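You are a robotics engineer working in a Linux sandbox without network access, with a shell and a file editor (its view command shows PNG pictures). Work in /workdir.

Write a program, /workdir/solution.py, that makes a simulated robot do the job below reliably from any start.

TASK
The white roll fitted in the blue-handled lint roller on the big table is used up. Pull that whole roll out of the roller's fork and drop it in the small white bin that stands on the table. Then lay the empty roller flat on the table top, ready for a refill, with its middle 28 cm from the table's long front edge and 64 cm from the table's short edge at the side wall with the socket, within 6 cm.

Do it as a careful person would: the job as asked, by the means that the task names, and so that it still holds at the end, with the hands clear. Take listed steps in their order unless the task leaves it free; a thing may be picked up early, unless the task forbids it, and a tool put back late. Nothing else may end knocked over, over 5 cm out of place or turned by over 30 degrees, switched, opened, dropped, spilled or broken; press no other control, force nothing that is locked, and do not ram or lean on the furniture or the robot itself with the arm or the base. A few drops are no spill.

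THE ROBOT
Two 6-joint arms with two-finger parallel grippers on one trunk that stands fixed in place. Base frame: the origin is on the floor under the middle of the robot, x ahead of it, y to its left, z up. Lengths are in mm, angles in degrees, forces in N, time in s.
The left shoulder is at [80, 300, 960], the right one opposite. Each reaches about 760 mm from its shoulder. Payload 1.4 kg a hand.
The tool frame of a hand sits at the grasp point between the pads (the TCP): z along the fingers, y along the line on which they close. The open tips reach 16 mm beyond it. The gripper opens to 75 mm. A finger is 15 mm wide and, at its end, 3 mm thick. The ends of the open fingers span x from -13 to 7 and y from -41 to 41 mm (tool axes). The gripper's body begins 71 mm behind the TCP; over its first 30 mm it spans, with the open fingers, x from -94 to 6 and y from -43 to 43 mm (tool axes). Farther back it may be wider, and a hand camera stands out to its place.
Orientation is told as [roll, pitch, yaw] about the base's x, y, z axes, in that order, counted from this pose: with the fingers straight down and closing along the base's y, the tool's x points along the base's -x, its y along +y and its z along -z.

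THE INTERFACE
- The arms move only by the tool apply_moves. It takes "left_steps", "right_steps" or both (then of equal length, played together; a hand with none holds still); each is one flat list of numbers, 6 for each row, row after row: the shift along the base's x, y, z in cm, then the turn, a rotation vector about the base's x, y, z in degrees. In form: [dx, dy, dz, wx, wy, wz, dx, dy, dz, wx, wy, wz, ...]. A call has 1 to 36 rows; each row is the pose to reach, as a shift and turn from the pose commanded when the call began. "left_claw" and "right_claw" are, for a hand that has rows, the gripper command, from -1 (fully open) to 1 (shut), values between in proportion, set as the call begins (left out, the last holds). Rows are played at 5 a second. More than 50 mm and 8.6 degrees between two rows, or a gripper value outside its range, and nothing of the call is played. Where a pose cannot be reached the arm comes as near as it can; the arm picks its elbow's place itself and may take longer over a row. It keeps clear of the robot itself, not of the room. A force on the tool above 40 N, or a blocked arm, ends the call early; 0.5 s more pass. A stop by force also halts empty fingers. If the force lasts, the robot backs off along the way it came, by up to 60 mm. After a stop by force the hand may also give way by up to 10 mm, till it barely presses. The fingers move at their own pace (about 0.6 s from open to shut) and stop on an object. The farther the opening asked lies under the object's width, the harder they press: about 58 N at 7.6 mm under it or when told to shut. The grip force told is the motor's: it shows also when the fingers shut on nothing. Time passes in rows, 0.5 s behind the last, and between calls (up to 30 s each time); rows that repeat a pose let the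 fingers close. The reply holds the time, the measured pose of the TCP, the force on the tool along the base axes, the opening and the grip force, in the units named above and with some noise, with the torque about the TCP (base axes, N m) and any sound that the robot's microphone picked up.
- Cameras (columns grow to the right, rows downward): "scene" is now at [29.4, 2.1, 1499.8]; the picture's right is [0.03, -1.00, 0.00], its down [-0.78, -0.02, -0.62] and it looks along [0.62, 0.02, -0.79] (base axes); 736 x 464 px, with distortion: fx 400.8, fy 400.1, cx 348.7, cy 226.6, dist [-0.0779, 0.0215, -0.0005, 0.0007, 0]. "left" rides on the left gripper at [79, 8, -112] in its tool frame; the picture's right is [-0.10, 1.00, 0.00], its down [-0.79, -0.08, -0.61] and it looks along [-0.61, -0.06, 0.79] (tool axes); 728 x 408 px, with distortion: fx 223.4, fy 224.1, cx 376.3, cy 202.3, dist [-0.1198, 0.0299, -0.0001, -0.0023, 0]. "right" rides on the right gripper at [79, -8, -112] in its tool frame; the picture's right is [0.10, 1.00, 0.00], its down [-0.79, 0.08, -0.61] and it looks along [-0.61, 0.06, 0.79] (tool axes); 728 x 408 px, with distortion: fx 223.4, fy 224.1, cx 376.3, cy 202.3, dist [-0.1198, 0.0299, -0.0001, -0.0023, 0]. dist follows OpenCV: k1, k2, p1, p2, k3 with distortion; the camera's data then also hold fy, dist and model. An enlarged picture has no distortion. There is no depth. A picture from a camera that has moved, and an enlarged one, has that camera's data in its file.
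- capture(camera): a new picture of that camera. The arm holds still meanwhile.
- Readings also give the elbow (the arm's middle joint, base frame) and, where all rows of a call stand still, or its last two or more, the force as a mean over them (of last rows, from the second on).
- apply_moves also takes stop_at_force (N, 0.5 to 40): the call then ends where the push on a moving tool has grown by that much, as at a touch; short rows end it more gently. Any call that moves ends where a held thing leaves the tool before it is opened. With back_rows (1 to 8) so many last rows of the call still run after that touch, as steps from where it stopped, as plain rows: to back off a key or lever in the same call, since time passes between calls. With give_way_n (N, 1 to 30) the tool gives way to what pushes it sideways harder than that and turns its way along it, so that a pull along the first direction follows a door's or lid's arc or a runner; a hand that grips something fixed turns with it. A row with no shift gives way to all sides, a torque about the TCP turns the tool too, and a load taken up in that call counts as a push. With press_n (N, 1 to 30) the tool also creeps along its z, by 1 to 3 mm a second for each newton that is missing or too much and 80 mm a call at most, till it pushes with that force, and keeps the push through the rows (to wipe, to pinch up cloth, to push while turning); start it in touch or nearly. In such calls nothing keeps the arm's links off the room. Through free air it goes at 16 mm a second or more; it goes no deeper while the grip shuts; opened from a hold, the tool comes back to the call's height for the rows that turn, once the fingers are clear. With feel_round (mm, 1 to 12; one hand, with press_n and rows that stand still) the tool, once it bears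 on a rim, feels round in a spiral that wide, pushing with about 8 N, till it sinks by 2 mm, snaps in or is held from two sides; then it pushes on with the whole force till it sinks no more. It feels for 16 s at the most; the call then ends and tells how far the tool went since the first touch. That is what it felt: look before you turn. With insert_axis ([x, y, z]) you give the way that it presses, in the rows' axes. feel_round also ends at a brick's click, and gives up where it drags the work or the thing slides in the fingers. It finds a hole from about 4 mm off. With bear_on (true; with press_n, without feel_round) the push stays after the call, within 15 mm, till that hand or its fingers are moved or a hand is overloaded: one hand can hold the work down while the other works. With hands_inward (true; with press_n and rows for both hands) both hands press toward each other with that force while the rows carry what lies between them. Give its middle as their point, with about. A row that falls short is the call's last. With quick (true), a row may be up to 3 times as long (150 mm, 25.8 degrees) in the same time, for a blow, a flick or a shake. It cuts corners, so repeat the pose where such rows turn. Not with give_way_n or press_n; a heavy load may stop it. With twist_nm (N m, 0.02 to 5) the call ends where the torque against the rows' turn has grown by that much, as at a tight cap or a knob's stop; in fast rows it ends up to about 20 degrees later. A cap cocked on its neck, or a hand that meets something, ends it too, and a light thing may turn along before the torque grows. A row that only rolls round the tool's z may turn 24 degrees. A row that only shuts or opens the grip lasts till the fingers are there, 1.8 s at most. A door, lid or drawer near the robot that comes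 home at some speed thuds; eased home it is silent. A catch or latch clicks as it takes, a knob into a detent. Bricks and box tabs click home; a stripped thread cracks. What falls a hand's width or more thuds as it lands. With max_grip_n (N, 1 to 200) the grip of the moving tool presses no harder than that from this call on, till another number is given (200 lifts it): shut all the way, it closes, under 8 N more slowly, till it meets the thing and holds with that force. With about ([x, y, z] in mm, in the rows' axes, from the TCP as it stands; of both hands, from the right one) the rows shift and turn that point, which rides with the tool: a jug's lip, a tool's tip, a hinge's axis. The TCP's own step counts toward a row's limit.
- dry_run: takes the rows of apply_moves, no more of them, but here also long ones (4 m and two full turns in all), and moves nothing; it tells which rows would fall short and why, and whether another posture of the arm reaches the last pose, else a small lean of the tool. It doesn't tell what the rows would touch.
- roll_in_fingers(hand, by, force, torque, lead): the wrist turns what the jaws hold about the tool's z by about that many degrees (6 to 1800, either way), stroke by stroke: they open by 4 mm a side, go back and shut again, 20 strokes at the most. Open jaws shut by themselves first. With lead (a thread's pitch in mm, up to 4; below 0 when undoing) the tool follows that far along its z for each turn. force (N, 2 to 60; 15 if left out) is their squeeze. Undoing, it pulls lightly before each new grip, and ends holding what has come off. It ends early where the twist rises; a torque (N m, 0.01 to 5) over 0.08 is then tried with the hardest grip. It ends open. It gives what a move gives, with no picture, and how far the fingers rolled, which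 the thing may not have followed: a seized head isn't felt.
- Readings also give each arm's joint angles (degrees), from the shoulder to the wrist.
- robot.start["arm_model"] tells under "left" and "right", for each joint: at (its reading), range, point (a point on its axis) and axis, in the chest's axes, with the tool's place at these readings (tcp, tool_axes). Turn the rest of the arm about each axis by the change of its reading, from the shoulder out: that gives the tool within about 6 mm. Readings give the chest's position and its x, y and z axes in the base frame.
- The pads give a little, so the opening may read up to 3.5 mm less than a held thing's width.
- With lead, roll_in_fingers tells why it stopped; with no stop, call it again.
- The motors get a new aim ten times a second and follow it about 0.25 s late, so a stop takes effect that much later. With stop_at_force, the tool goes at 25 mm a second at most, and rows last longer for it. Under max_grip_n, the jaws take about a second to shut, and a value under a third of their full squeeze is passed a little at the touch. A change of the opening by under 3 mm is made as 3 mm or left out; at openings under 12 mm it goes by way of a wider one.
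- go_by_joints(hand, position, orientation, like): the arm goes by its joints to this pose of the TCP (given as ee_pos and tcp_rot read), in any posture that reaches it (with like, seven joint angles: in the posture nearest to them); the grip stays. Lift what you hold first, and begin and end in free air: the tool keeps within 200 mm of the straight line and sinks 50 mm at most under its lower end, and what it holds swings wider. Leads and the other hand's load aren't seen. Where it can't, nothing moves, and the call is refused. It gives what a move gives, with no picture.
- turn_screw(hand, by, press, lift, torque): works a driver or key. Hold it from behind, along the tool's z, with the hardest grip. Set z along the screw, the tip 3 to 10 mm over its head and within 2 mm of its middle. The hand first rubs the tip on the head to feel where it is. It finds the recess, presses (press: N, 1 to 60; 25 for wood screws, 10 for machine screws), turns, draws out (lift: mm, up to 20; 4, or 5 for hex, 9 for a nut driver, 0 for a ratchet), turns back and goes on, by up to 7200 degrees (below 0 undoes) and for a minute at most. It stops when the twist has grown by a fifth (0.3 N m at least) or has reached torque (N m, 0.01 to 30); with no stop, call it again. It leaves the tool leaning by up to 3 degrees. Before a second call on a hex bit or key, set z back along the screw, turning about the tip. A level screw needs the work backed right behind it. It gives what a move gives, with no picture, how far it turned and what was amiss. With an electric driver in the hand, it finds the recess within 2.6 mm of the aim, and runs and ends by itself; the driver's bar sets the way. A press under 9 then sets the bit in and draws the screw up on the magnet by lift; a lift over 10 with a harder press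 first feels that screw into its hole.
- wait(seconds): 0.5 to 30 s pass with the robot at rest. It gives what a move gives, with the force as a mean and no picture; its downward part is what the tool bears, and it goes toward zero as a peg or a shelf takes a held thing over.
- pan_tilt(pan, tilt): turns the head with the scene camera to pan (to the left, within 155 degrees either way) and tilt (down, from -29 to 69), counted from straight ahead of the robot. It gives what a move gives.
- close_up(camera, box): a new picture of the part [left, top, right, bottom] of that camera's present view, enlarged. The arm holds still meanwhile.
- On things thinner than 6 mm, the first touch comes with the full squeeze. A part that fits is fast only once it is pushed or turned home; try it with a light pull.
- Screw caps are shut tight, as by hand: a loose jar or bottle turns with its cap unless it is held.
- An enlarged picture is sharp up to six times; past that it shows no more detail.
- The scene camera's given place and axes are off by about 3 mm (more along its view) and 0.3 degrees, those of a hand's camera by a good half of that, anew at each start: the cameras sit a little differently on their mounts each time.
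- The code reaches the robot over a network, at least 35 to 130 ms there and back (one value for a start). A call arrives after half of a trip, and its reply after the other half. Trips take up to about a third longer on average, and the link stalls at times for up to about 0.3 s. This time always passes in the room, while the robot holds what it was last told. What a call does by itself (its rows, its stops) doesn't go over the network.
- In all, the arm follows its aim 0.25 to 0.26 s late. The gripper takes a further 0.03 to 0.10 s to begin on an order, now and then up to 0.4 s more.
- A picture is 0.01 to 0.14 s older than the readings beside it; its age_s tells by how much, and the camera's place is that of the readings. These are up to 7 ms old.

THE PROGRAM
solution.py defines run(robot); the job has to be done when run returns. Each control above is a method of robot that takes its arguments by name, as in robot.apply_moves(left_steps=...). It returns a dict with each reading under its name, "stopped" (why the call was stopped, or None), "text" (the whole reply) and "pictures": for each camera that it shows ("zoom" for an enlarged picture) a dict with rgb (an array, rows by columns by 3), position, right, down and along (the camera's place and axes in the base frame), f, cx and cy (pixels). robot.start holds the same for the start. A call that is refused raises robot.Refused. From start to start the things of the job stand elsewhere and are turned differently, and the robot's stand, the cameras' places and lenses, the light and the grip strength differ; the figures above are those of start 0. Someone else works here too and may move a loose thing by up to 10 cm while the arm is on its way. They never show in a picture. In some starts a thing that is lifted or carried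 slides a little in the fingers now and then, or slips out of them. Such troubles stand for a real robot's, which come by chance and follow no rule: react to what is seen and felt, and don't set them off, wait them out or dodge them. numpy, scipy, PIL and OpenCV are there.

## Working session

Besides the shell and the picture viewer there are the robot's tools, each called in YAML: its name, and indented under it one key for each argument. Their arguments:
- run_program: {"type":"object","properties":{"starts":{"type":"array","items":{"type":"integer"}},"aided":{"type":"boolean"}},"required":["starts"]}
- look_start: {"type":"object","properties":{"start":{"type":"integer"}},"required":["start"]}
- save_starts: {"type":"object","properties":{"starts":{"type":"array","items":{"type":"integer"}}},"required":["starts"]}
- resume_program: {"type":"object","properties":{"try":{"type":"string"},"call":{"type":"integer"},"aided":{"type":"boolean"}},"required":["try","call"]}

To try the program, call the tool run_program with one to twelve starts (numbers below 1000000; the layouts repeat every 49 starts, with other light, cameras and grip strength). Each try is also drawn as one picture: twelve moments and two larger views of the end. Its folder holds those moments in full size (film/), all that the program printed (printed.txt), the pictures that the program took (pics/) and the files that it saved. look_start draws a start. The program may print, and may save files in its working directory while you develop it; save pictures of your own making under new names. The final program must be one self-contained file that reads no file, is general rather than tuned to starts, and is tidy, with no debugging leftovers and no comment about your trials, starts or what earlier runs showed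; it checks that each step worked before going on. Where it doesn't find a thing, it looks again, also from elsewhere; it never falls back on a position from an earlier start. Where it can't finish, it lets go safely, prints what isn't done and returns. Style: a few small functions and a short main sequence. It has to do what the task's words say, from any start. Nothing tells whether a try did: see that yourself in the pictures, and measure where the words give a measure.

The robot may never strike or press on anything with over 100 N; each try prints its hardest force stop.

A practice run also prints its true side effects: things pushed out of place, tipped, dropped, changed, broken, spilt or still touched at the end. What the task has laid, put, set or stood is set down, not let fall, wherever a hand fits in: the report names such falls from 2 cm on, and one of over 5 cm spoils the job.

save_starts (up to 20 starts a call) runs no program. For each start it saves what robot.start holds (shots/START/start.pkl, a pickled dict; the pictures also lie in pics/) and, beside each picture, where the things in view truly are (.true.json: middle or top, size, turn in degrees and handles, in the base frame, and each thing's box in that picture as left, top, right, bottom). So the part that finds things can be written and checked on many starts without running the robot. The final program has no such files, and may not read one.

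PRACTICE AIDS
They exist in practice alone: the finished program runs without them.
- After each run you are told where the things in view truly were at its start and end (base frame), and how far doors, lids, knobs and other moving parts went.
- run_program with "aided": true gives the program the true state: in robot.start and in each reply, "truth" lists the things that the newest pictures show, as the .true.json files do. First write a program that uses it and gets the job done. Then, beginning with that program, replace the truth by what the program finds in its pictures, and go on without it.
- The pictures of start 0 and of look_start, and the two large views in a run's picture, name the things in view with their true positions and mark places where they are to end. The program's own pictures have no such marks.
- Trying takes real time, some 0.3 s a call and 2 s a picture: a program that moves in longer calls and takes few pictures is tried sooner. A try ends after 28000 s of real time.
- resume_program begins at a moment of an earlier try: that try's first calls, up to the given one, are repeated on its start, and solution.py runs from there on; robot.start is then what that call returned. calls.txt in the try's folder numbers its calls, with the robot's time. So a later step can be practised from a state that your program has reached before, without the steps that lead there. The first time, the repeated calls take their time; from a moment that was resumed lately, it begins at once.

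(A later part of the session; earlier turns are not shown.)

run_program:
  starts: [2045,2046,2047,2048,2049,2050,2051,2052,2053,2054,2055,2056]

```text
start 2045: the program ran to its end; ended at 148 s after 123 calls; force stops 0; side effects: none; picture: runs/038_start2045/film.png
truly, at the start (base frame, mm): blue lint roller middle [408.0, 89.0, 774.0], turned -173.0 degrees; blue roller's fitted roll middle [417.0, 16.0, 779.0], turned -173.0 degrees; table bin middle [611.0, -260.0, 820.0], turned -137.0 degrees; clothes care table top [583.0, 264.0, 760.0], turned -45.0 degrees; blue roller drum middle [417.0, 16.0, 779.0], turned to 0.0 degrees (shut 0.0, open 360.0); polo shirt middle [429.0, 613.0, 762.0], its own corners (two of the hem, then the upper outer ends) [[42.0, 578.0, 762.0], [393.0, 225.0, 762.0], [809.0, 452.0, 761.0], [268.0, 993.0, 761.0]], the middle of its top edge [650.0, 834.0, 762.0], 100% lying open; blue roller's outer sheet middle [714.0, 134.0, 780.0], its own corners [[699.0, 183.0, 807.0], [752.0, 101.0, 807.0], [722.0, 81.0, 802.0], [669.0, 163.0, 802.0]], 48% lying open; wrapped refill drum middle [824.0, 223.0, 779.0], turned to 0.0 degrees (shut 0.0, open 360.0); refill wrapper middle [824.0, 223.0, 780.0], its own corners [[780.0, 245.0, 799.0], [865.0, 196.0, 799.0], [864.0, 195.0, 799.0], [779.0, 244.0, 799.0]], 37% lying open
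truly, at the end (base frame, mm): blue lint roller middle [556.0, -1.0, 768.0], turned -149.0 degrees; blue roller's fitted roll middle [625.0, -259.0, 817.0], turned -173.0 degrees; table bin middle [612.0, -260.0, 820.0], turned -137.0 degrees; clothes care table top [583.0, 264.0, 760.0], turned -45.0 degrees; polo shirt middle [429.0, 613.0, 762.0], its own corners (two of the hem, then the upper outer ends) [[42.0, 578.0, 762.0], [393.0, 225.0, 762.0], [809.0, 452.0, 761.0], [268.0, 993.0, 761.0]], the middle of its top edge [650.0, 834.0, 762.0], 100% lying open; blue roller drum middle [625.0, -259.0, 817.0], turned to 29.6 degrees (shut 0.0, open 360.0)
truly, parts that move: blue roller drum turns from 0 (shut) to 360 (open) degrees: 0 at the start, 0 to 29.6 on the way, 29.6 at the end; wrapped refill drum turns from 0 (shut) to 360 (open) degrees: 0 at the start, 0 to 0 on the way, 0 at the end

start 2046: the program ran to its end; ended at 215 s after 168 calls; force stops 0; side effects: none; picture: runs/038_start2046/film.png
truly, at the start (base frame, mm): blue lint roller middle [611.0, 50.0, 774.0], turned 81.0 degrees; table bin middle [542.0, -250.0, 820.0], turned -71.0 degrees; clothes care table top [583.0, 264.0, 760.0], turned -45.0 degrees; blue roller drum middle [539.0, 61.0, 779.0], turned to 0.0 degrees (shut 0.0, open 360.0); polo shirt middle [429.0, 613.0, 762.0], its own corners (two of the hem, then the upper outer ends) [[42.0, 578.0, 762.0], [393.0, 225.0, 762.0], [809.0, 452.0, 761.0], [268.0, 993.0, 761.0]], the middle of its top edge [650.0, 834.0, 762.0], 100% lying open; blue roller's outer sheet middle [714.0, 134.0, 780.0], its own corners [[699.0, 183.0, 807.0], [752.0, 101.0, 807.0], [722.0, 81.0, 802.0], [669.0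, 163.0, 802.0]], 48% lying open; wrapped refill drum middle [824.0, 223.0, 779.0], turned to 0.0 degrees (shut 0.0, open 360.0); refill wrapper middle [824.0, 223.0, 780.0], its own corners [[780.0, 245.0, 799.0], [865.0, 196.0, 799.0], [864.0, 195.0, 799.0], [779.0, 244.0, 799.0]], 37% lying open
truly, at the end (base frame, mm): blue lint roller middle [569.0, -17.0, 768.0], turned 100.0 degrees; blue roller's fitted roll middle [560.0, -245.0, 820.0], turned 176.0 degrees; table bin middle [543.0, -250.0, 820.0], turned -71.0 degrees; clothes care table top [583.0, 264.0, 760.0], turned -45.0 degrees; polo shirt middle [429.0, 613.0, 762.0], its own corners (two of the hem, then the upper outer ends) [[42.0, 578.0, 762.0], [393.0, 225.0, 762.0], [809.0, 452.0, 761.0], [268.0, 993.0, 761.0]], the middle of its top edge [650.0, 834.0, 762.0], 100% lying open; blue roller drum middle [560.0, -245.0, 820.0], turned to 10.1 degrees (shut 0.0, open 360.0)
truly, parts that move: blue roller drum turns from 0 (shut) to 360 (open) degrees: 0 at the start, -0.2 to 19.5 on the way, 10.1 at the end; wrapped refill drum turns from 0 (shut) to 360 (open) degrees: 0 at the start, 0 to 0 on the way, 0 at the end; fabric spray pump slides from 0 (shut) to 5 (open) mm: -0 at the start, -0 to -0 on the way, -0 at the end; top care table drawer slides from 0 (shut) to 359 (open) mm: 0 at the start, 0 to 0 on the way, 0 at the end

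start 2047: the program ran to its end; ended at 210 s after 167 calls; force stops 0; side effects: none; picture: runs/038_start2047/film.png
truly, at the start (base frame, mm): blue lint roller middle [497.0, 64.0, 774.0], turned -36.0 degrees; table bin middle [603.0, -264.0, 820.0], turned -108.0 degrees; clothes care table top [618.0, 300.0, 760.0], turned -45.0 degrees; blue roller drum middle [540.0, 124.0, 779.0], turned to 0.0 degrees (shut 0.0, open 360.0); polo shirt middle [464.0, 649.0, 762.0], its own corners (two of the hem, then the upper outer ends) [[77.0, 613.0, 762.0], [428.0, 260.0, 762.0], [844.0, 487.0, 761.0], [303.0, 1029.0, 761.0]], the middle of its top edge [686.0, 870.0, 762.0], 100% lying open; blue roller's outer sheet middle [749.0, 170.0, 780.0], its own corners [[734.0, 218.0, 807.0], [788.0, 136.0, 807.0], [758.0, 116.0, 802.0], [704.0, 199.0, 802.0]], 48% lying open
truly, at the end (base frame, mm): blue lint roller middle [589.0, 37.0, 768.0], turned 121.0 degrees; blue roller's fitted roll middle [620.0, -267.0, 819.0], turned -172.0 degrees; table bin middle [604.0, -264.0, 820.0], turned -108.0 degrees; clothes care table top [618.0, 300.0, 760.0], turned -45.0 degrees; polo shirt middle [464.0, 649.0, 762.0], its own corners (two of the hem, then the upper outer ends) [[77.0, 613.0, 762.0], [428.0, 260.0, 762.0], [844.0, 487.0, 761.0], [303.0, 1029.0, 761.0]], the middle of its top edge [686.0, 870.0, 762.0], 100% lying open; dusting cloth middle [39.0, 715.0, 763.0], its own corners [[-75.0, 707.0, 763.0], [44.0, 604.0, 764.0], [149.0, 722.0, 763.0], [30.0, 824.0, 764.0]], 100% lying open; blue roller drum middle [620.0, -267.0, 819.0], turned to 21.3 degrees (shut 0.0, open 360.0)
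truly, parts that move: blue roller drum turns from 0 (shut) to 360 (open) degrees: 0 at the start, -0.6 to 21.3 on the way, 21.3 at the end; wrapped refill drum turns from 0 (shut) to 360 (open) degrees: 0 at the start, 0 to 0 on the way, 0 at the end; top care table drawer slides from 0 (shut) to 359 (open) mm: 0 at the start, 0 to 0 on the way, 0 at the end

start 2048: the program ran to its end; ended at 215 s after 163 calls; force stops 0; side effects: none; picture: runs/038_start2048/film.png
truly, at the start (base frame, mm): blue lint roller middle [392.0, 97.0, 774.0], turned 129.0 degrees; blue roller's fitted roll middle [334.0, 51.0, 779.0], turned 129.0 degrees; table bin middle [591.0, -211.0, 820.0], turned -81.0 degrees; clothes care table top [583.0, 335.0, 760.0], turned -45.0 degrees; blue roller drum middle [334.0, 51.0, 779.0], turned to 0.0 degrees (shut 0.0, open 360.0); blue roller's outer sheet middle [714.0, 205.0, 780.0], its own corners [[699.0, 254.0, 807.0], [752.0, 171.0, 807.0], [722.0, 152.0, 802.0], [669.0, 234.0, 802.0]], 48% lying open; polo shirt middle [429.0, 684.0, 762.0], its own corners (two of the hem, then the upper outer ends) [[42.0, 649.0, 762.0], [393.0, 295.0, 762.0], [809.0, 522.0, 761.0], [268.0, 1064.0, 761.0]], the middle of its top edge [650.0, 905.0, 762.0], 100% lying open; wrapped refill drum middle [824.0, 293.0, 779.0], turned to 0.0 degrees (shut 0.0, open 360.0); refill wrapper middle [824.0, 293.0, 780.0], its own corners [[780.0, 316.0, 799.0], [865.0, 267.0, 799.0], [864.0, 265.0, 799.0], [779.0, 314.0, 799.0]], 37% lying open
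truly, at the end (base frame, mm): blue lint roller middle [561.0, 67.0, 768.0], turned -150.0 degrees; blue roller's fitted roll middle [609.0, -205.0, 820.0], turned -144.0 degrees; table bin middle [592.0, -210.0, 820.0], turned -81.0 degrees; clothes care table top [583.0, 335.0, 760.0], turned -45.0 degrees; polo shirt middle [429.0, 684.0, 762.0], its own corners (two of the hem, then the upper outer ends) [[42.0, 649.0, 762.0], [393.0, 295.0, 762.0], [809.0, 522.0, 761.0], [268.0, 1064.0, 761.0]], the middle of its top edge [650.0, 905.0, 762.0], 100% lying open
truly, parts that move: blue roller drum turns from 0 (shut) to 360 (open) degrees: 0 at the start, -32 to 0 on the way, -11.3 at the end; wrapped refill drum turns from 0 (shut) to 360 (open) degrees: 0 at the start, 0 to 0 on the way, 0 at the end; top care table drawer slides from 0 (shut) to 359 (open) mm: 0 at the start, 0 to 0 on the way, 0 at the end

start 2049: the program ran to its end; ended at 201 s after 165 calls; force stops 0; side effects: none; picture: runs/038_start2049/film.png
truly, at the start (base frame, mm): blue lint roller middle [425.0, -45.0, 774.0], turned -138.0 degrees; table bin middle [623.0, -238.0, 820.0], turned -49.0 degrees; clothes care table top [583.0, 264.0, 760.0], turned -45.0 degrees; blue roller drum middle [475.0, -100.0, 779.0], turned to 0.0 degrees (shut 0.0, open 360.0); polo shirt middle [429.0, 613.0, 762.0], its own corners (two of the hem, then the upper outer ends) [[42.0, 578.0, 762.0], [393.0, 225.0, 762.0], [809.0, 452.0, 761.0], [268.0, 993.0, 761.0]], the middle of its top edge [650.0, 834.0, 762.0], 100% lying open; blue roller's outer sheet middle [714.0, 134.0, 780.0], its own corners [[699.0, 183.0, 807.0], [752.0, 101.0, 807.0], [722.0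, 81.0, 802.0], [669.0, 163.0, 802.0]], 48% lying open
truly, at the end (base frame, mm): blue lint roller middle [555.0, -5.0, 768.0], turned -139.0 degrees; blue roller's fitted roll middle [638.0, -240.0, 818.0], turned 176.0 degrees; table bin middle [624.0, -238.0, 820.0], turned -50.0 degrees; clothes care table top [583.0, 264.0, 760.0], turned -45.0 degrees; polo shirt middle [429.0, 613.0, 762.0], its own corners (two of the hem, then the upper outer ends) [[42.0, 578.0, 762.0], [393.0, 225.0, 762.0], [809.0, 452.0, 761.0], [268.0, 993.0, 761.0]], the middle of its top edge [650.0, 834.0, 762.0], 100% lying open; dusting cloth middle [4.0, 680.0, 763.0], its own corners [[-110.0, 671.0, 763.0], [9.0, 569.0, 764.0], [113.0, 686.0, 763.0], [-6.0, 789.0, 764.0]], 100% lying open
truly, parts that move: blue roller drum turns from 0 (shut) to 360 (open) degrees: 0 at the start, -51 to 16.5 on the way, -51 at the end; wrapped refill drum turns from 0 (shut) to 360 (open) degrees: 0 at the start, 0 to 0 on the way, 0 at the end; fabric spray pump slides from 0 (shut) to 5 (open) mm: -0 at the start, -0 to -0 on the way, -0 at the end; top care table drawer slides from 0 (shut) to 359 (open) mm: 0 at the start, 0 to 0 on the way, 0 at the end

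start 2050: the program ran to its end; ended at 189 s after 154 calls; force stops 0; side effects: none; picture: runs/038_start2050/film.png
truly, at the start (base frame, mm): blue lint roller middle [337.0, 106.0, 774.0], turned 72.0 degrees; blue roller's fitted roll middle [266.0, 129.0, 779.0], turned 72.0 degrees; table bin middle [481.0, -68.0, 820.0], turned -128.0 degrees; clothes care table top [512.0, 335.0, 760.0], turned -45.0 degrees; blue roller drum middle [266.0, 129.0, 779.0], turned to 0.0 degrees (shut 0.0, open 360.0); blue roller's outer sheet middle [643.0, 205.0, 780.0], its own corners [[628.0, 254.0, 807.0], [682.0, 171.0, 807.0], [652.0, 152.0, 802.0], [598.0, 234.0, 802.0]], 48% lying open; wrapped refill roll middle [753.0, 293.0, 779.0], turned -30.0 degrees; wrapped refill drum middle [753.0, 293.0, 779.0], turned to 0.0 degrees (shut 0.0, open 360.0); refill wrapper middle [753.0, 293.0, 780.0], its own corners [[710.0, 316.0, 799.0], [794.0, 267.0, 799.0], [793.0, 265.0, 799.0], [709.0, 314.0, 799.0]], 37% lying open; polo shirt middle [358.0, 684.0, 762.0], its own corners (two of the hem, then the upper outer ends) [[-29.0, 649.0, 762.0], [322.0, 295.0, 762.0], [738.0, 522.0, 761.0], [197.0, 1064.0, 761.0]], the middle of its top edge [580.0, 905.0, 762.0], 100% lying open; top care table drawer middle [715.0, -243.0, 618.0], slid to 0.0 (shut 0.0, open 359.0); fabric spray pump middle [813.0, 389.0, 912.0], slid to -0.0 (shut 0.0, open 5.0); fabric spray bottle middle [813.0, 389.0, 830.0], turned -45.0 degrees
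truly, at the end (base frame, mm): blue lint roller middle [482.0, 62.0, 768.0], turned -51.0 degrees; blue roller's fitted roll middle [494.0, -60.0, 819.0], turned -147.0 degrees; table bin middle [481.0, -67.0, 820.0], turned -128.0 degrees; clothes care table top [512.0, 335.0, 760.0], turned -45.0 degrees; polo shirt middle [358.0, 684.0, 762.0], its own corners (two of the hem, then the upper outer ends) [[-29.0, 649.0, 762.0], [322.0, 295.0, 762.0], [738.0, 522.0, 761.0], [197.0, 1064.0, 761.0]], the middle of its top edge [580.0, 905.0, 762.0], 100% lying open
truly, parts that move: blue roller drum turns from 0 (shut) to 360 (open) degrees: 0 at the start, -19.7 to 0 on the way, -19.7 at the end; wrapped refill drum turns from 0 (shut) to 360 (open) degrees: 0 at the start, 0 to 0 on the way, 0 at the end; top care table drawer slides from 0 (shut) to 359 (open) mm: 0 at the start, 0 to 0 on the way, 0 at the end; fabric spray pump slides from 0 (shut) to 5 (open) mm: -0 at the start, -0 to -0 on the way, -0 at the end

start 2051: the program ran to its end; ended at 197 s after 158 calls; force stops 0; side effects: none; picture: runs/038_start2051/film.png
truly, at the start (base frame, mm): blue lint roller middle [313.0, 165.0, 774.0], turned -115.0 degrees; blue roller's fitted roll middle [380.0, 135.0, 779.0], turned -115.0 degrees; table bin middle [419.0, -32.0, 820.0], turned -42.0 degrees; clothes care table top [512.0, 335.0, 760.0], turned -45.0 degrees; blue roller drum middle [380.0, 135.0, 779.0], turned to 0.0 degrees (shut 0.0, open 360.0); blue roller's outer sheet middle [643.0, 205.0, 780.0], its own corners [[628.0, 254.0, 807.0], [682.0, 171.0, 807.0], [652.0, 152.0, 802.0], [598.0, 234.0, 802.0]], 48% lying open; wrapped refill drum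 middle [753.0, 293.0, 779.0], turned to 0.0 degrees (shut 0.0, open 360.0); wrapped refill roll middle [753.0, 293.0, 779.0], turned -30.0 degrees; refill wrapper middle [753.0, 293.0, 780.0], its own corners [[710.0, 316.0, 799.0], [794.0, 267.0, 799.0], [793.0, 265.0, 799.0], [709.0, 314.0, 799.0]], 37% lying open; polo shirt middle [358.0, 684.0, 762.0], its own corners (two of the hem, then the upper outer ends) [[-29.0, 649.0, 762.0], [322.0, 295.0, 762.0], [738.0, 522.0, 761.0], [197.0, 1064.0, 761.0]], the middle of its top edge [580.0, 905.0, 762.0], 100% lying open; top care table drawer middle [715.0, -243.0, 618.0], slid to 0.0 (shut 0.0, open 359.0); fabric spray pump middle [813.0, 389.0, 912.0], slid to -0.0 (shut 0.0, open 5.0); fabric spray bottle middle [813.0, 389.0, 830.0], turned -45.0 degrees
truly, at the end (base frame, mm): blue lint roller middle [480.0, 65.0, 768.0], turned 8.0 degrees; blue roller's fitted roll middle [427.0, -21.0, 817.0], turned -128.0 degrees; table bin middle [420.0, -31.0, 820.0], turned -42.0 degrees; clothes care table top [512.0, 335.0, 760.0], turned -45.0 degrees; polo shirt middle [358.0, 684.0, 762.0], its own corners (two of the hem, then the upper outer ends) [[-29.0, 649.0, 762.0], [322.0, 295.0, 762.0], [738.0, 522.0, 761.0], [197.0, 1064.0, 761.0]], the middle of its top edge [580.0, 905.0, 762.0], 100% lying open
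truly, parts that move: blue roller drum turns from 0 (shut) to 360 (open) degrees: 0 at the start, -16.7 to 12.8 on the way, 12.5 at the end; wrapped refill drum turns from 0 (shut) to 360 (open) degrees: 0 at the start, 0 to 0 on the way, 0 at the end; top care table drawer slides from 0 (shut) to 359 (open) mm: 0 at the start, 0 to 0 on the way, 0 at the end; fabric spray pump slides from 0 (shut) to 5 (open) mm: -0 at the start, -0 to -0 on the way, -0 at the end

start 2052: the program ran to its end; ended at 201 s after 164 calls; force stops 0; side effects: none; picture: runs/038_start2052/film.png
truly, at the start (base frame, mm): blue lint roller middle [359.0, 80.0, 774.0], turned -136.0 degrees; table bin middle [542.0, -47.0, 820.0], turned -67.0 degrees; clothes care table top [583.0, 264.0, 760.0], turned -45.0 degrees; blue roller drum middle [410.0, 27.0, 779.0], turned to 0.0 degrees (shut 0.0, open 360.0); polo shirt middle [429.0, 613.0, 762.0], its own corners (two of the hem, then the upper outer ends) [[42.0, 578.0, 762.0], [393.0, 225.0, 762.0], [809.0, 452.0, 761.0], [268.0, 993.0, 761.0]], the middle of its top edge [650.0, 834.0, 762.0], 100% lying open; blue roller's outer sheet middle [714.0, 134.0, 780.0], its own corners [[699.0, 183.0, 807.0], [752.0, 101.0, 807.0], [722.0, 81.0, 802.0], [669.0, 163.0, 802.0]], 48% lying open; wrapped refill drum middle [824.0, 223.0, 779.0], turned to 0.0 degrees (shut 0.0, open 360.0); refill wrapper middle [824.0, 223.0, 780.0], its own corners [[780.0, 245.0, 799.0], [865.0, 196.0, 799.0], [864.0, 195.0, 799.0], [779.0, 244.0, 799.0]], 37% lying open
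truly, at the end (base frame, mm): blue lint roller middle [540.0, 23.0, 768.0], turned -73.0 degrees; blue roller's fitted roll middle [550.0, -58.0, 818.0], turned 129.0 degrees; table bin middle [543.0, -47.0, 820.0], turned -67.0 degrees; clothes care table top [583.0, 264.0, 760.0], turned -45.0 degrees; polo shirt middle [429.0, 613.0, 762.0], its own corners (two of the hem, then the upper outer ends) [[42.0, 578.0, 762.0], [393.0, 225.0, 762.0], [809.0, 452.0, 761.0], [268.0, 993.0, 761.0]], the middle of its top edge [650.0, 834.0, 762.0], 100% lying open
truly, parts that move: blue roller drum turns from 0 (shut) to 360 (open) degrees: 0 at the start, -103.7 to 0.2 on the way, -103.7 at the end; wrapped refill drum turns from 0 (shut) to 360 (open) degrees: 0 at the start, 0 to 0 on the way, 0 at the end; fabric spray pump slides from 0 (shut) to 5 (open) mm: -0 at the start, -0 to -0 on the way, -0 at the end

start 2053: the program ran to its end; ended at 163 s after 123 calls; force stops 1, the hardest at 40 N; side effects: none; picture: runs/038_start2053/film.png
truly, at the start (base frame, mm): blue lint roller middle [385.0, 118.0, 774.0], turned 148.0 degrees; blue roller's fitted roll middle [347.0, 56.0, 779.0], turned 148.0 degrees; table bin middle [537.0, -79.0, 820.0], turned -56.0 degrees; clothes care table top [618.0, 371.0, 760.0], turned -45.0 degrees; blue roller drum middle [347.0, 56.0, 779.0], turned to 0.0 degrees (shut 0.0, open 360.0); blue roller's outer sheet middle [749.0, 240.0, 780.0], its own corners [[734.0, 289.0, 807.0], [788.0, 207.0, 807.0], [758.0, 187.0, 802.0], [704.0, 269.0, 802.0]], 48% lying open; polo shirt middle [464.0, 719.0, 762.0], its own corners (two of the hem, then the upper outer ends) [[77.0, 684.0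, 762.0], [428.0, 331.0, 762.0], [844.0, 558.0, 761.0], [303.0, 1100.0, 761.0]], the middle of its top edge [686.0, 940.0, 762.0], 100% lying open
truly, at the end (base frame, mm): blue lint roller middle [601.0, 101.0, 768.0], turned 88.0 degrees; blue roller's fitted roll middle [524.0, -72.0, 823.0], turned -82.0 degrees; table bin middle [537.0, -79.0, 820.0], turned -56.0 degrees; clothes care table top [618.0, 371.0, 760.0], turned -45.0 degrees; polo shirt middle [464.0, 719.0, 762.0], its own corners (two of the hem, then the upper outer ends) [[77.0, 684.0, 762.0], [428.0, 331.0, 762.0], [844.0, 558.0, 761.0], [303.0, 1100.0, 761.0]], the middle of its top edge [686.0, 940.0, 762.0], 100% lying open
truly, parts that move: blue roller drum turns from 0 (shut) to 360 (open) degrees: 0 at the start, -3.5 to 5 on the way, 5 at the end; wrapped refill drum turns from 0 (shut) to 360 (open) degrees: 0 at the start, 0 to 0 on the way, 0 at the end; top care table drawer slides from 0 (shut) to 359 (open) mm: 0 at the start, 0 to 0 on the way, 0 at the end

start 2054: the program ran to its end; ended at 186 s after 153 calls; force stops 0; side effects: none; picture: runs/038_start2054/film.png
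truly, at the start (base frame, mm): blue lint roller middle [330.0, 9.0, 774.0], turned -33.0 degrees; blue roller's fitted roll middle [370.0, 71.0, 779.0], turned -33.0 degrees; table bin middle [561.0, -260.0, 820.0], turned -77.0 degrees; clothes care table top [547.0, 300.0, 760.0], turned -45.0 degrees; blue roller drum middle [370.0, 71.0, 779.0], turned to 0.0 degrees (shut 0.0, open 360.0); blue roller's outer sheet middle [679.0, 170.0, 780.0], its own corners [[664.0, 218.0, 807.0], [717.0, 136.0, 807.0], [687.0, 116.0, 802.0], [634.0, 199.0, 802.0]], 48% lying open; polo shirt middle [394.0, 649.0, 762.0], its own corners (two of the hem, then the upper outer ends) [[6.0, 613.0, 762.0], [358.0, 260.0, 762.0], [774.0, 487.0, 761.0], [233.0, 1029.0, 761.0]], the middle of its top edge [615.0, 870.0, 762.0], 100% lying open; wrapped refill drum middle [788.0, 258.0, 779.0], turned to 0.0 degrees (shut 0.0, open 360.0); refill wrapper middle [788.0, 258.0, 780.0], its own corners [[745.0, 281.0, 799.0], [830.0, 232.0, 799.0], [829.0, 230.0, 799.0], [744.0, 279.0, 799.0]], 37% lying open; top care table drawer middle [750.0, -278.0, 618.0], slid to 0.0 (shut 0.0, open 359.0)
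truly, at the end (base frame, mm): blue lint roller middle [528.0, 25.0, 768.0], turned -149.0 degrees; blue roller's fitted roll middle [580.0, -262.0, 820.0], turned -169.0 degrees; table bin middle [561.0, -260.0, 820.0], turned -77.0 degrees; clothes care table top [547.0, 300.0, 760.0], turned -45.0 degrees; polo shirt middle [394.0, 649.0, 762.0], its own corners (two of the hem, then the upper outer ends) [[6.0, 613.0, 762.0], [358.0, 260.0, 762.0], [774.0, 487.0, 761.0], [233.0, 1029.0, 761.0]], the middle of its top edge [615.0, 870.0, 762.0], 100% lying open; blue roller drum middle [580.0, -262.0, 820.0], turned to 28.9 degrees (shut 0.0, open 360.0)
truly, parts that move: blue roller drum turns from 0 (shut) to 360 (open) degrees: 0 at the start, -1.6 to 28.9 on the way, 28.9 at the end; wrapped refill drum turns from 0 (shut) to 360 (open) degrees: 0 at the start, 0 to 0 on the way, 0 at the end; top care table drawer slides from 0 (shut) to 359 (open) mm: 0 at the start, 0 to 0 on the way, 0 at the end; fabric spray pump slides from 0 (shut) to 5 (open) mm: -0 at the start, -0 to -0 on the way, -0 at the end

start 2055: the program ran to its end; ended at 195 s after 159 calls; force stops 0; side effects: none; picture: runs/038_start2055/film.png
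truly, at the start (base frame, mm): blue lint roller middle [400.0, 54.0, 774.0], turned 54.0 degrees; blue roller's fitted roll middle [340.0, 97.0, 779.0], turned 54.0 degrees; table bin middle [524.0, -136.0, 820.0], turned 132.0 degrees; clothes care table top [583.0, 264.0, 760.0], turned -45.0 degrees; blue roller drum middle [340.0, 97.0, 779.0], turned to 0.0 degrees (shut 0.0, open 360.0); polo shirt middle [429.0, 613.0, 762.0], its own corners (two of the hem, then the upper outer ends) [[42.0, 578.0, 762.0], [393.0, 225.0, 762.0], [809.0, 452.0, 761.0], [268.0, 993.0, 761.0]], the middle of its top edge [650.0, 834.0, 762.0], 100% lying open; blue roller's outer sheet middle [714.0, 134.0, 780.0], its own corners [[699.0, 183.0, 807.0], [752.0, 101.0, 807.0], [722.0, 81.0, 802.0], [669.0, 163.0, 802.0]], 48% lying open; wrapped refill drum middle [824.0, 223.0, 779.0], turned to 0.0 degrees (shut 0.0, open 360.0); refill wrapper middle [824.0, 223.0, 780.0], its own corners [[780.0, 245.0, 799.0], [865.0, 196.0, 799.0], [864.0, 195.0, 799.0], [779.0, 244.0, 799.0]], 37% lying open
truly, at the end (base frame, mm): blue lint roller middle [567.0, -7.0, 768.0], turned 18.0 degrees; blue roller's fitted roll middle [544.0, -139.0, 820.0], turned -158.0 degrees; table bin middle [525.0, -136.0, 820.0], turned 132.0 degrees; clothes care table top [583.0, 264.0, 760.0], turned -45.0 degrees; polo shirt middle [429.0, 613.0, 762.0], its own corners (two of the hem, then the upper outer ends) [[42.0, 578.0, 762.0], [393.0, 225.0, 762.0], [809.0, 452.0, 761.0], [268.0, 993.0, 761.0]], the middle of its top edge [650.0, 834.0, 762.0], 100% lying open; dusting cloth middle [4.0, 680.0, 763.0], its own corners [[-110.0, 671.0, 763.0], [9.0, 569.0, 764.0], [113.0, 686.0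, 763.0], [-6.0, 789.0, 764.0]], 100% lying open
truly, parts that move: blue roller drum turns from 0 (shut) to 360 (open) degrees: 0 at the start, -8.5 to 0 on the way, -3 at the end; wrapped refill drum turns from 0 (shut) to 360 (open) degrees: 0 at the start, 0 to 0 on the way, 0 at the end; top care table drawer slides from 0 (shut) to 359 (open) mm: 0 at the start, 0 to 0 on the way, 0 at the end; fabric spray pump slides from 0 (shut) to 5 (open) mm: -0 at the start, -0 to -0 on the way, -0 at the end

start 2056: the program ran to its end; ended at 196 s after 160 calls; force stops 0; side effects: none; picture: runs/038_start2056/film.png
truly, at the start (base frame, mm): blue lint roller middle [405.0, 228.0, 774.0], turned -95.0 degrees; table bin middle [467.0, -74.0, 820.0], turned 166.0 degrees; clothes care table top [547.0, 371.0, 760.0], turned -45.0 degrees; blue roller drum middle [478.0, 221.0, 779.0], turned to 0.0 degrees (shut 0.0, open 360.0); blue roller's outer sheet middle [679.0, 240.0, 780.0], its own corners [[664.0, 289.0, 807.0], [717.0, 207.0, 807.0], [687.0, 187.0, 802.0], [634.0, 269.0, 802.0]], 48% lying open; wrapped refill drum middle [788.0, 329.0, 779.0], turned to 0.0 degrees (shut 0.0, open 360.0); refill wrapper middle [788.0, 329.0, 780.0], its own corners [[745.0, 351.0, 799.0], [830.0, 302.0, 799.0], [829.0, 301.0, 799.0], [744.0, 350.0, 799.0]], 37% lying open; polo shirt middle [394.0, 719.0, 762.0], its own corners (two of the hem, then the upper outer ends) [[6.0, 684.0, 762.0], [358.0, 331.0, 762.0], [774.0, 558.0, 761.0], [233.0, 1100.0, 761.0]], the middle of its top edge [615.0, 940.0, 762.0], 100% lying open
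truly, at the end (base frame, mm): blue lint roller middle [532.0, 99.0, 768.0], turned -149.0 degrees; blue roller's fitted roll middle [467.0, -61.0, 817.0], turned -89.0 degrees; table bin middle [467.0, -73.0, 820.0], turned 166.0 degrees; clothes care table top [547.0, 371.0, 760.0], turned -45.0 degrees; polo shirt middle [394.0, 719.0, 762.0], its own corners (two of the hem, then the upper outer ends) [[6.0, 684.0, 762.0], [358.0, 331.0, 762.0], [774.0, 558.0, 761.0], [233.0, 1100.0, 761.0]], the middle of its top edge [615.0, 940.0, 762.0], 100% lying open
truly, parts that move: blue roller drum turns from 0 (shut) to 360 (open) degrees: 0 at the start, -0.1 to 89.8 on the way, 89.8 at the end; wrapped refill drum turns from 0 (shut) to 360 (open) degrees: 0 at the start, 0 to 0 on the way, 0 at the end; top care table drawer slides from 0 (shut) to 359 (open) mm: 0 at the start, 0 to 0 on the way, 0 at the end
```

```bash
cd /workdir && for s in 2045 2046 2047 2048 2049 2050 2051 2052 2053 2054 2055 2056; do echo "== $s"; cat runs/038_start$s/printed.txt; grep -n -i -E "stop|left the tool|thud|overload|blocked" runs/038_start$s/calls.txt | grep -v -i "stop_at_force" | cut -c1-260 | head; done; echo; sed -n 1,200p runs/038_start2053/calls.txt | cut -c1-200 | sed -n 30,85p
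```

```text
== 2045
== 2046
== 2047
== 2048
== 2049
== 2050
== 2051
== 2052
== 2053
== 2054
== 2055
== 2056

30 46.4 s capture
31 47.8 s apply_moves
32 48.7 s apply_moves
33 48.8 s capture
34 49.9 s apply_moves
35 50.7 s apply_moves
36 51.5 s apply_moves
37 52.5 s apply_moves
38 53.3 s apply_moves
39 54.2 s apply_moves
40 55.0 s apply_moves
41 55.8 s apply_moves
42 56.7 s apply_moves
43 57.5 s apply_moves
44 59.4 s apply_moves
45 60.4 s apply_moves
46 61.6 s apply_moves
47 62.5 s apply_moves
48 63.3 s apply_moves
49 64.2 s apply_moves
50 65.0 s apply_moves
51 65.8 s apply_moves
52 66.7 s apply_moves
53 67.5 s apply_moves
54 68.4 s apply_moves
55 69.3 s apply_moves
56 70.2 s apply_moves
57 71.1 s apply_moves
58 72.8 s apply_moves
59 73.6 s apply_moves
60 75.5 s apply_moves
61 76.7 s apply_moves
62 81.0 s apply_moves
63 85.2 s apply_moves
64 87.8 s apply_moves
65 92.1 s apply_moves
66 94.3 s apply_moves
67 94.5 s capture
68 95.8 s apply_moves
69 96.7 s apply_moves
70 98.1 s apply_moves
71 98.9 s apply_moves
72 100.8 s apply_moves
73 102.0 s apply_moves
74 106.3 s apply_moves
75 107.9 s apply_moves
76 109.1 s pan_tilt
77 109.2 s capture
78 110.9 s close_up
79 111.1 s close_up
80 114.1 s apply_moves
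81 118.3 s apply_moves
82 121.0 s apply_moves
83 121.1 s capture
84 121.3 s capture
85 122.5 s apply_moves
```

View /workdir/runs/038_start2053/film.png

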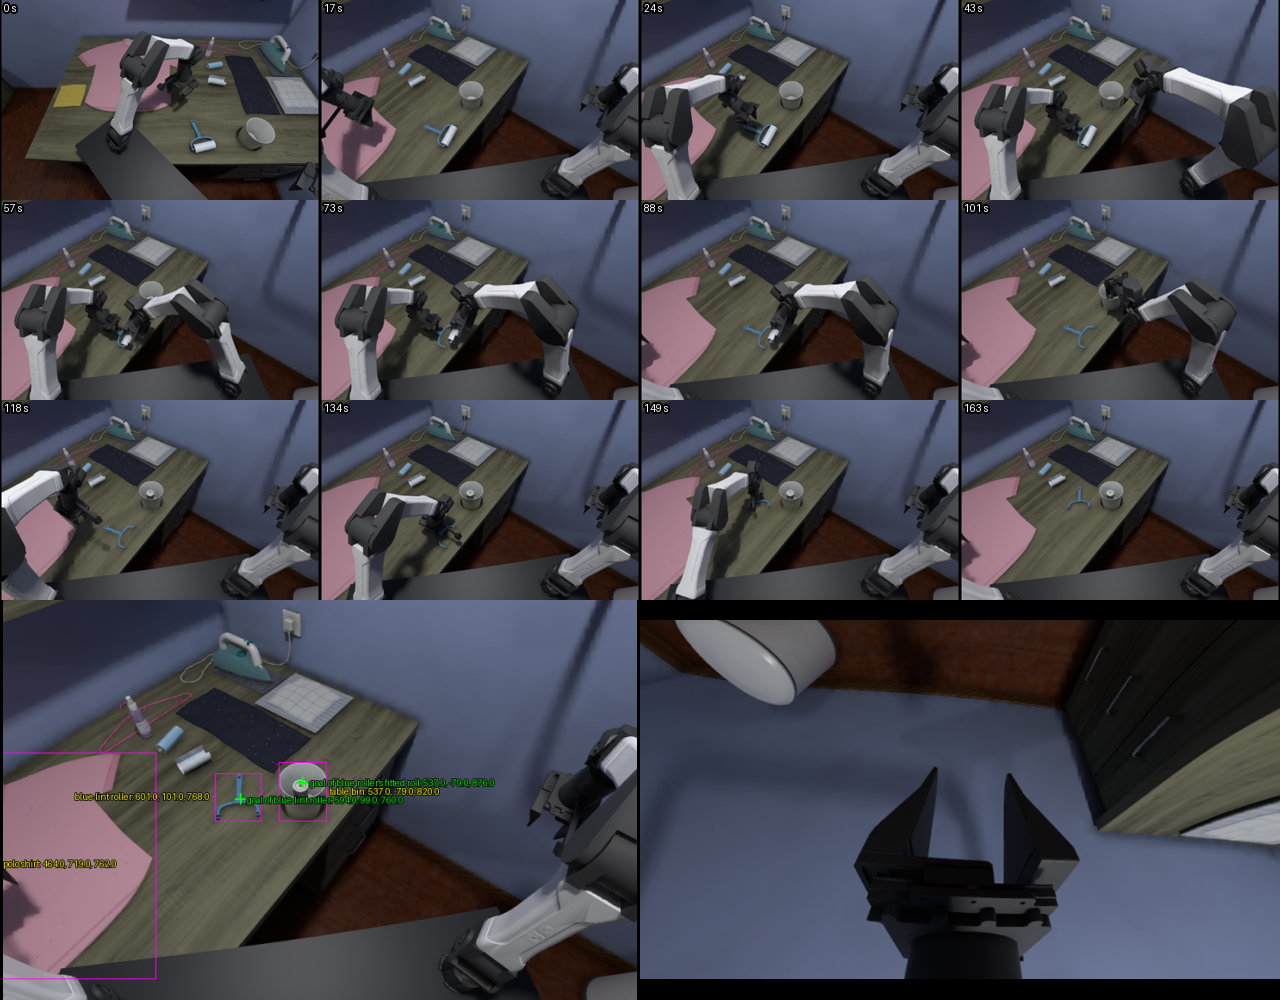

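run_program:
  starts: [2057]

```text
start 2057: the program ran to its end; ended at 201 s after 159 calls; force stops 0; side effects: none; picture: runs/039_start2057/film.png
truly, at the start (base frame, mm): blue lint roller middle [491.0, 179.0, 774.0], turned -172.0 degrees; table bin middle [571.0, -232.0, 820.0], turned 27.0 degrees; clothes care table top [583.0, 264.0, 760.0], turned -45.0 degrees; blue roller drum middle [501.0, 106.0, 779.0], turned to 0.0 degrees (shut 0.0, open 360.0); polo shirt middle [429.0, 613.0, 762.0], its own corners (two of the hem, then the upper outer ends) [[42.0, 578.0, 762.0], [393.0, 225.0, 762.0], [809.0, 452.0, 761.0], [268.0, 993.0, 761.0]], the middle of its top edge [650.0, 834.0, 762.0], 100% lying open; blue roller's outer sheet middle [714.0, 134.0, 780.0], its own corners [[699.0, 183.0, 807.0], [752.0, 101.0, 807.0], [722.0, 81.0, 802.0], [669.0, 163.0, 802.0]], 48% lying open; wrapped refill drum middle [824.0, 223.0, 779.0], turned to 0.0 degrees (shut 0.0, open 360.0); refill wrapper middle [824.0, 223.0, 780.0], its own corners [[780.0, 245.0, 799.0], [865.0, 196.0, 799.0], [864.0, 195.0, 799.0], [779.0, 244.0, 799.0]], 37% lying open
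truly, at the end (base frame, mm): blue lint roller middle [558.0, 1.0, 768.0], turned 160.0 degrees; blue roller's fitted roll middle [588.0, -223.0, 820.0], turned -152.0 degrees; table bin middle [572.0, -232.0, 820.0], turned 27.0 degrees; clothes care table top [583.0, 264.0, 760.0], turned -45.0 degrees; polo shirt middle [429.0, 613.0, 762.0], its own corners (two of the hem, then the upper outer ends) [[42.0, 578.0, 762.0], [393.0, 225.0, 762.0], [809.0, 452.0, 761.0], [268.0, 993.0, 761.0]], the middle of its top edge [650.0, 834.0, 762.0], 100% lying open; blue roller drum middle [588.0, -223.0, 820.0], turned to 10.2 degrees (shut 0.0, open 360.0)
truly, parts that move: blue roller drum turns from 0 (shut) to 360 (open) degrees: 0 at the start, -4.4 to 10.2 on the way, 10.2 at the end; wrapped refill drum turns from 0 (shut) to 360 (open) degrees: 0 at the start, 0 to 0 on the way, 0 at the end; fabric spray pump slides from 0 (shut) to 5 (open) mm: -0 at the start, -0 to -0 on the way, -0 at the end; top care table drawer slides from 0 (shut) to 359 (open) mm: 0 at the start, 0 to 0 on the way, 0 at the end
```

```bash
cd /workdir && ls runs/038_start2053 runs/038_start2053/film; ls runs/038_start2053/pics | head -60; for f in runs/038_start2053/*.txt runs/038_start2053/*.json; do [ -f $f ] && echo "-- $f" && grep -n -i -E "stop|force" $f | cut -c1-300 | head -5; done; grep -n "def pull" -A42 solution.py; cat runs/039_start2057/printed.txt; grep -h -v -E "^[0-9]+ [0-9.]+ s [a-z_]+$" runs/03[5-9]_*/calls.txt | head -20
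```

```text
runs/038_start2053:
calls.txt
film
film.png
pics
printed.txt
solution.py

runs/038_start2053/film:
00_0s.png
01_17s.png
02_24s.png
03_43s.png
04_57s.png
05_73s.png
06_88s.png
07_101s.png
08_118s.png
09_134s.png
10_149s.png
11_163s.png
000_left.json
000_left.png
000_right.json
000_right.png
000_scene.json
000_scene.png
005_scene.json
005_scene.png
006_zoom.json
006_zoom.png
013_scene.json
013_scene.png
014_left.json
014_left.png
018_left.json
018_left.png
035_scene.json
035_scene.png
036_right.json
036_right.png
039_right.json
039_right.png
081_scene.json
081_scene.png
093_scene.json
093_scene.png
094_zoom.json
094_zoom.png
095_zoom.json
095_zoom.png
100_scene.json
100_scene.png
101_left.json
101_left.png
106_left.json
106_left.png
117_scene.json
117_scene.png
137_left.json
137_left.png
142_scene.json
142_scene.png
143_zoom.json
143_zoom.png
144_zoom.json
144_zoom.png
-- runs/038_start2053/calls.txt
-- runs/038_start2053/printed.txt
559:def pull_ease(scene, poses):
560-    """How freely both arms can pull the roll out with the roller at these poses."""
561-    holder, puller = (arm_balls(side, joints_for(side, poses @ grasp))
562-                      for side, grasp in ((HOLDER, HOLD_GRASP), (PULLER, PULL_GRASP)))
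563-    gaps = ball_gaps(holder, puller)
564-    gaps[..., -len(HAND_BALLS):, -len(HAND_BALLS):] = np.inf  # the two grasps keep the hands apart
565-    pressing = pushing(HOLDER, poses @ HOLD_GRASP, -MOST_PRESS * UP)
566-    slant = np.array([poses @ shift(*height * PULL_WAY) @ PULL_GRASP for height in np.linspace(0, HOVER, 4)])
567-    to_bin = bin_gap(scene, arm_balls(PULLER, joints_for(PULLER, slant))) - PULL_MARGIN
568-    return np.min([arm_ease(scene, HOLDER, poses @ HOLD_GRASP), arm_ease(scene, HOLDER, pressing, [0]) + 20,
569-                   *arm_ease(scene, PULLER, slant, [0]), *to_bin, gaps.min((-1, -2)),
570-                   4 * (press_limit(poses @ HOLD_GRASP) - 20), lying_ease(scene, poses) + 15,
571-                   off_goal(scene, poses) - 60], axis=0)
572-
573-
574-def roller_poses(xs, ys, angles):
575-    """Poses with the roller's middle at all these places and headings."""
576-    return on_table(*np.array(list(itertools.product(xs, ys, angles))).T) @ shift(*-ROLLER_MIDDLE)
577-
578-
579-def carry_path(scene, side, grasp, target):
580-    """The freest low path for the gripped roller, straight or bowed: its ease and the roller's poses."""
581-    ends = np.array([scene.roller.pose, target])
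582-    joints = joints_for(side, ends @ grasp)
583-    by_wrist = np.diff(joints[:, 0] + joints[:, 5])[0]
584-    spin = (np.diff(heading(ends))[0] - by_wrist + 180) % 360 - 180 + by_wrist
585-    start, end = place(ends, ROLLER_MIDDLE)[:, :2]
586-    count = int(max(np.linalg.norm(end - start) / 15, abs(spin) / 6, 8)) + 1
587-    share = np.linspace(0, 1, count)[:, None]
588-    bows = np.array([(0, 0), *(r * turn("z", a)[:2, 0] for r in (40, 80, 130) for a in range(0, 360, 45))])
589-    track = start + share * (end - start) + np.sin(np.pi * share) * bows[:, None]
590-    paths = on_table(track[..., 0], track[..., 1], heading(ends[0]) + share[:, 0] * spin) @ shift(*-ROLLER_MIDDLE)
591-    ease = np.minimum(arm_ease(scene, side, paths @ grasp, [LIFT]), lying_ease(scene, paths) + 20)
592-    ease = np.minimum(ease, room_gap(scene, carried(paths, FOOTPRINT[scene.roller.loaded]))).min(1)
593-    best = np.argmax(np.minimum(ease, 30) - 0.02 * np.linalg.norm(bows, axis=1))
594-    return ease[best], paths[best]
595-
596-
597-def plan_carry(scene, targets, worth, grasps, enough):
598-    """The best one-handed move of the roller to one of the targets, each worth so much ease; or None."""
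599-    targets, worth = targets[worth > 0], worth[worth > 0]
600-    change = np.linalg.inv(scene.roller.pose) @ targets
601-    effort = np.abs(heading(change)) / 90 + np.linalg.norm(change[:, :2, 3], axis=1) / 200
--
928:def pull_roll(rig, scene):
929-    """Hold the handle down with one hand and pull the roll up out of its clips with the other."""
930-    approach(rig, scene, HOLDER, HOLD_GRASP, 40)
931-    grip(rig, HOLDER, HANDLE_WIDTHS)
932-    rig.follow(HOLDER, [pushing(HOLDER, rig.pose(HOLDER), -10 * UP)], 8)
933-    approach(rig, scene, PULLER, PULL_GRASP, 53, PULL_WAY)
934-    grip(rig, PULLER, ROLL_WIDTHS)
935-    held, gripped = rig.pose(HOLDER), rig.pose(PULLER)
936-    for force in range(4, MOST_PULL + 1, 2):
937-        press = min(10 + 1.2 * force, MOST_PRESS, press_limit(held))
938-        try:
939-            rig.follow(HOLDER, [pushing(HOLDER, held, -press * UP)], 8)
940-            rig.follow(PULLER, [pushing(PULLER, gripped, force * rig.way_out[PULLER])], 8)
941-        except Trouble:  # the jerk with which the clips let go can stop the move
942-            if not rig.heard("pop"):
943-                raise
944-        if rig.heard("pop") or rig.height(PULLER) > gripped[2, 3] + 25:
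945-            break
946-    else:
947-        raise Trouble("the roll does not come out")
948-    rig.follow(PULLER, [shift(*(HOVER + 10) * rig.way_out[PULLER]) @ gripped], 20)
949-    rig.follow(HOLDER, [rig.pose(HOLDER)], 10)
950-    let_go(rig, HOLDER)
951-    park(rig, scene, HOLDER)
952-    check_hold(rig, PULLER, ROLL_WIDTHS)
953-
954-
955-def fetch_roll(rig, scene, side, grasp):
956-    """Take up the roll from the table."""
957-    approach(rig, scene, side, grasp, 56, loose_roll=True)
958-    grip(rig, side, ROLL_WIDTHS)
959-    rig.nudge(side, CLEAR * UP)
960-    check_hold(rig, side, ROLL_WIDTHS)
961-
962-
963-def bin_roll(rig, scene, side):
964-    """Make sure of the bin's place, hold the roll end first into its mouth and let it drop."""
965-    rig.way_out[side] = UP
966-    for aside in ((0, 0, 0), (0, 0, 0), (0, -70, 30), (0, 0, 0), (-70, 0, 30), (0, 0, 0)):
967-        poses = plan_drop(scene, side)
968-        if poses is None:
969-            raise Trouble("the bin is out of reach")
970-        travel(rig, scene, side, joints_for(side, shift(*aside) @ poses[0]), HELD_ROLL_BALLS)
```

View /workdir/runs/038_start2052/film.png

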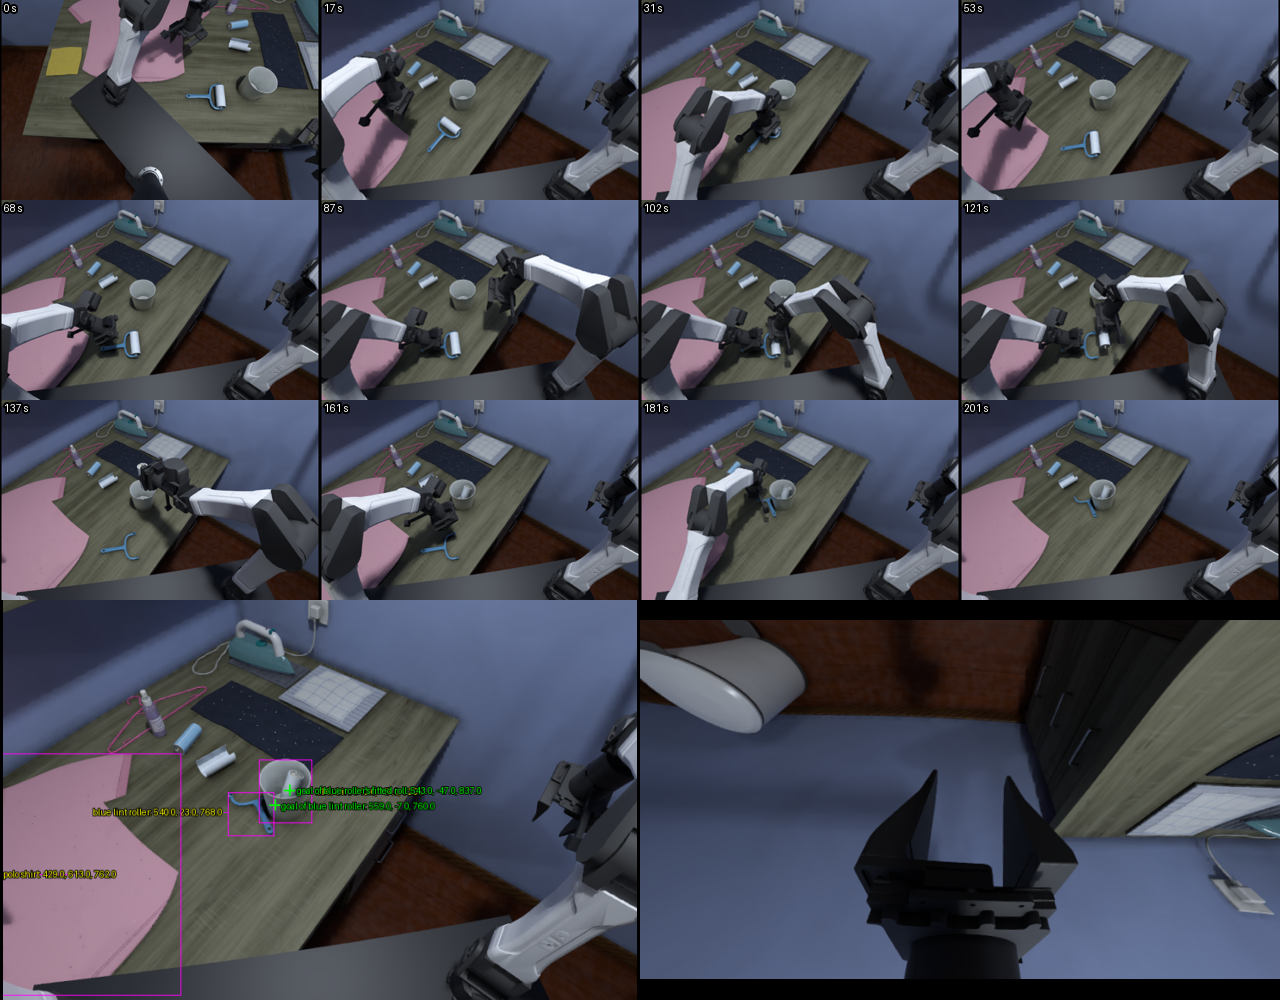

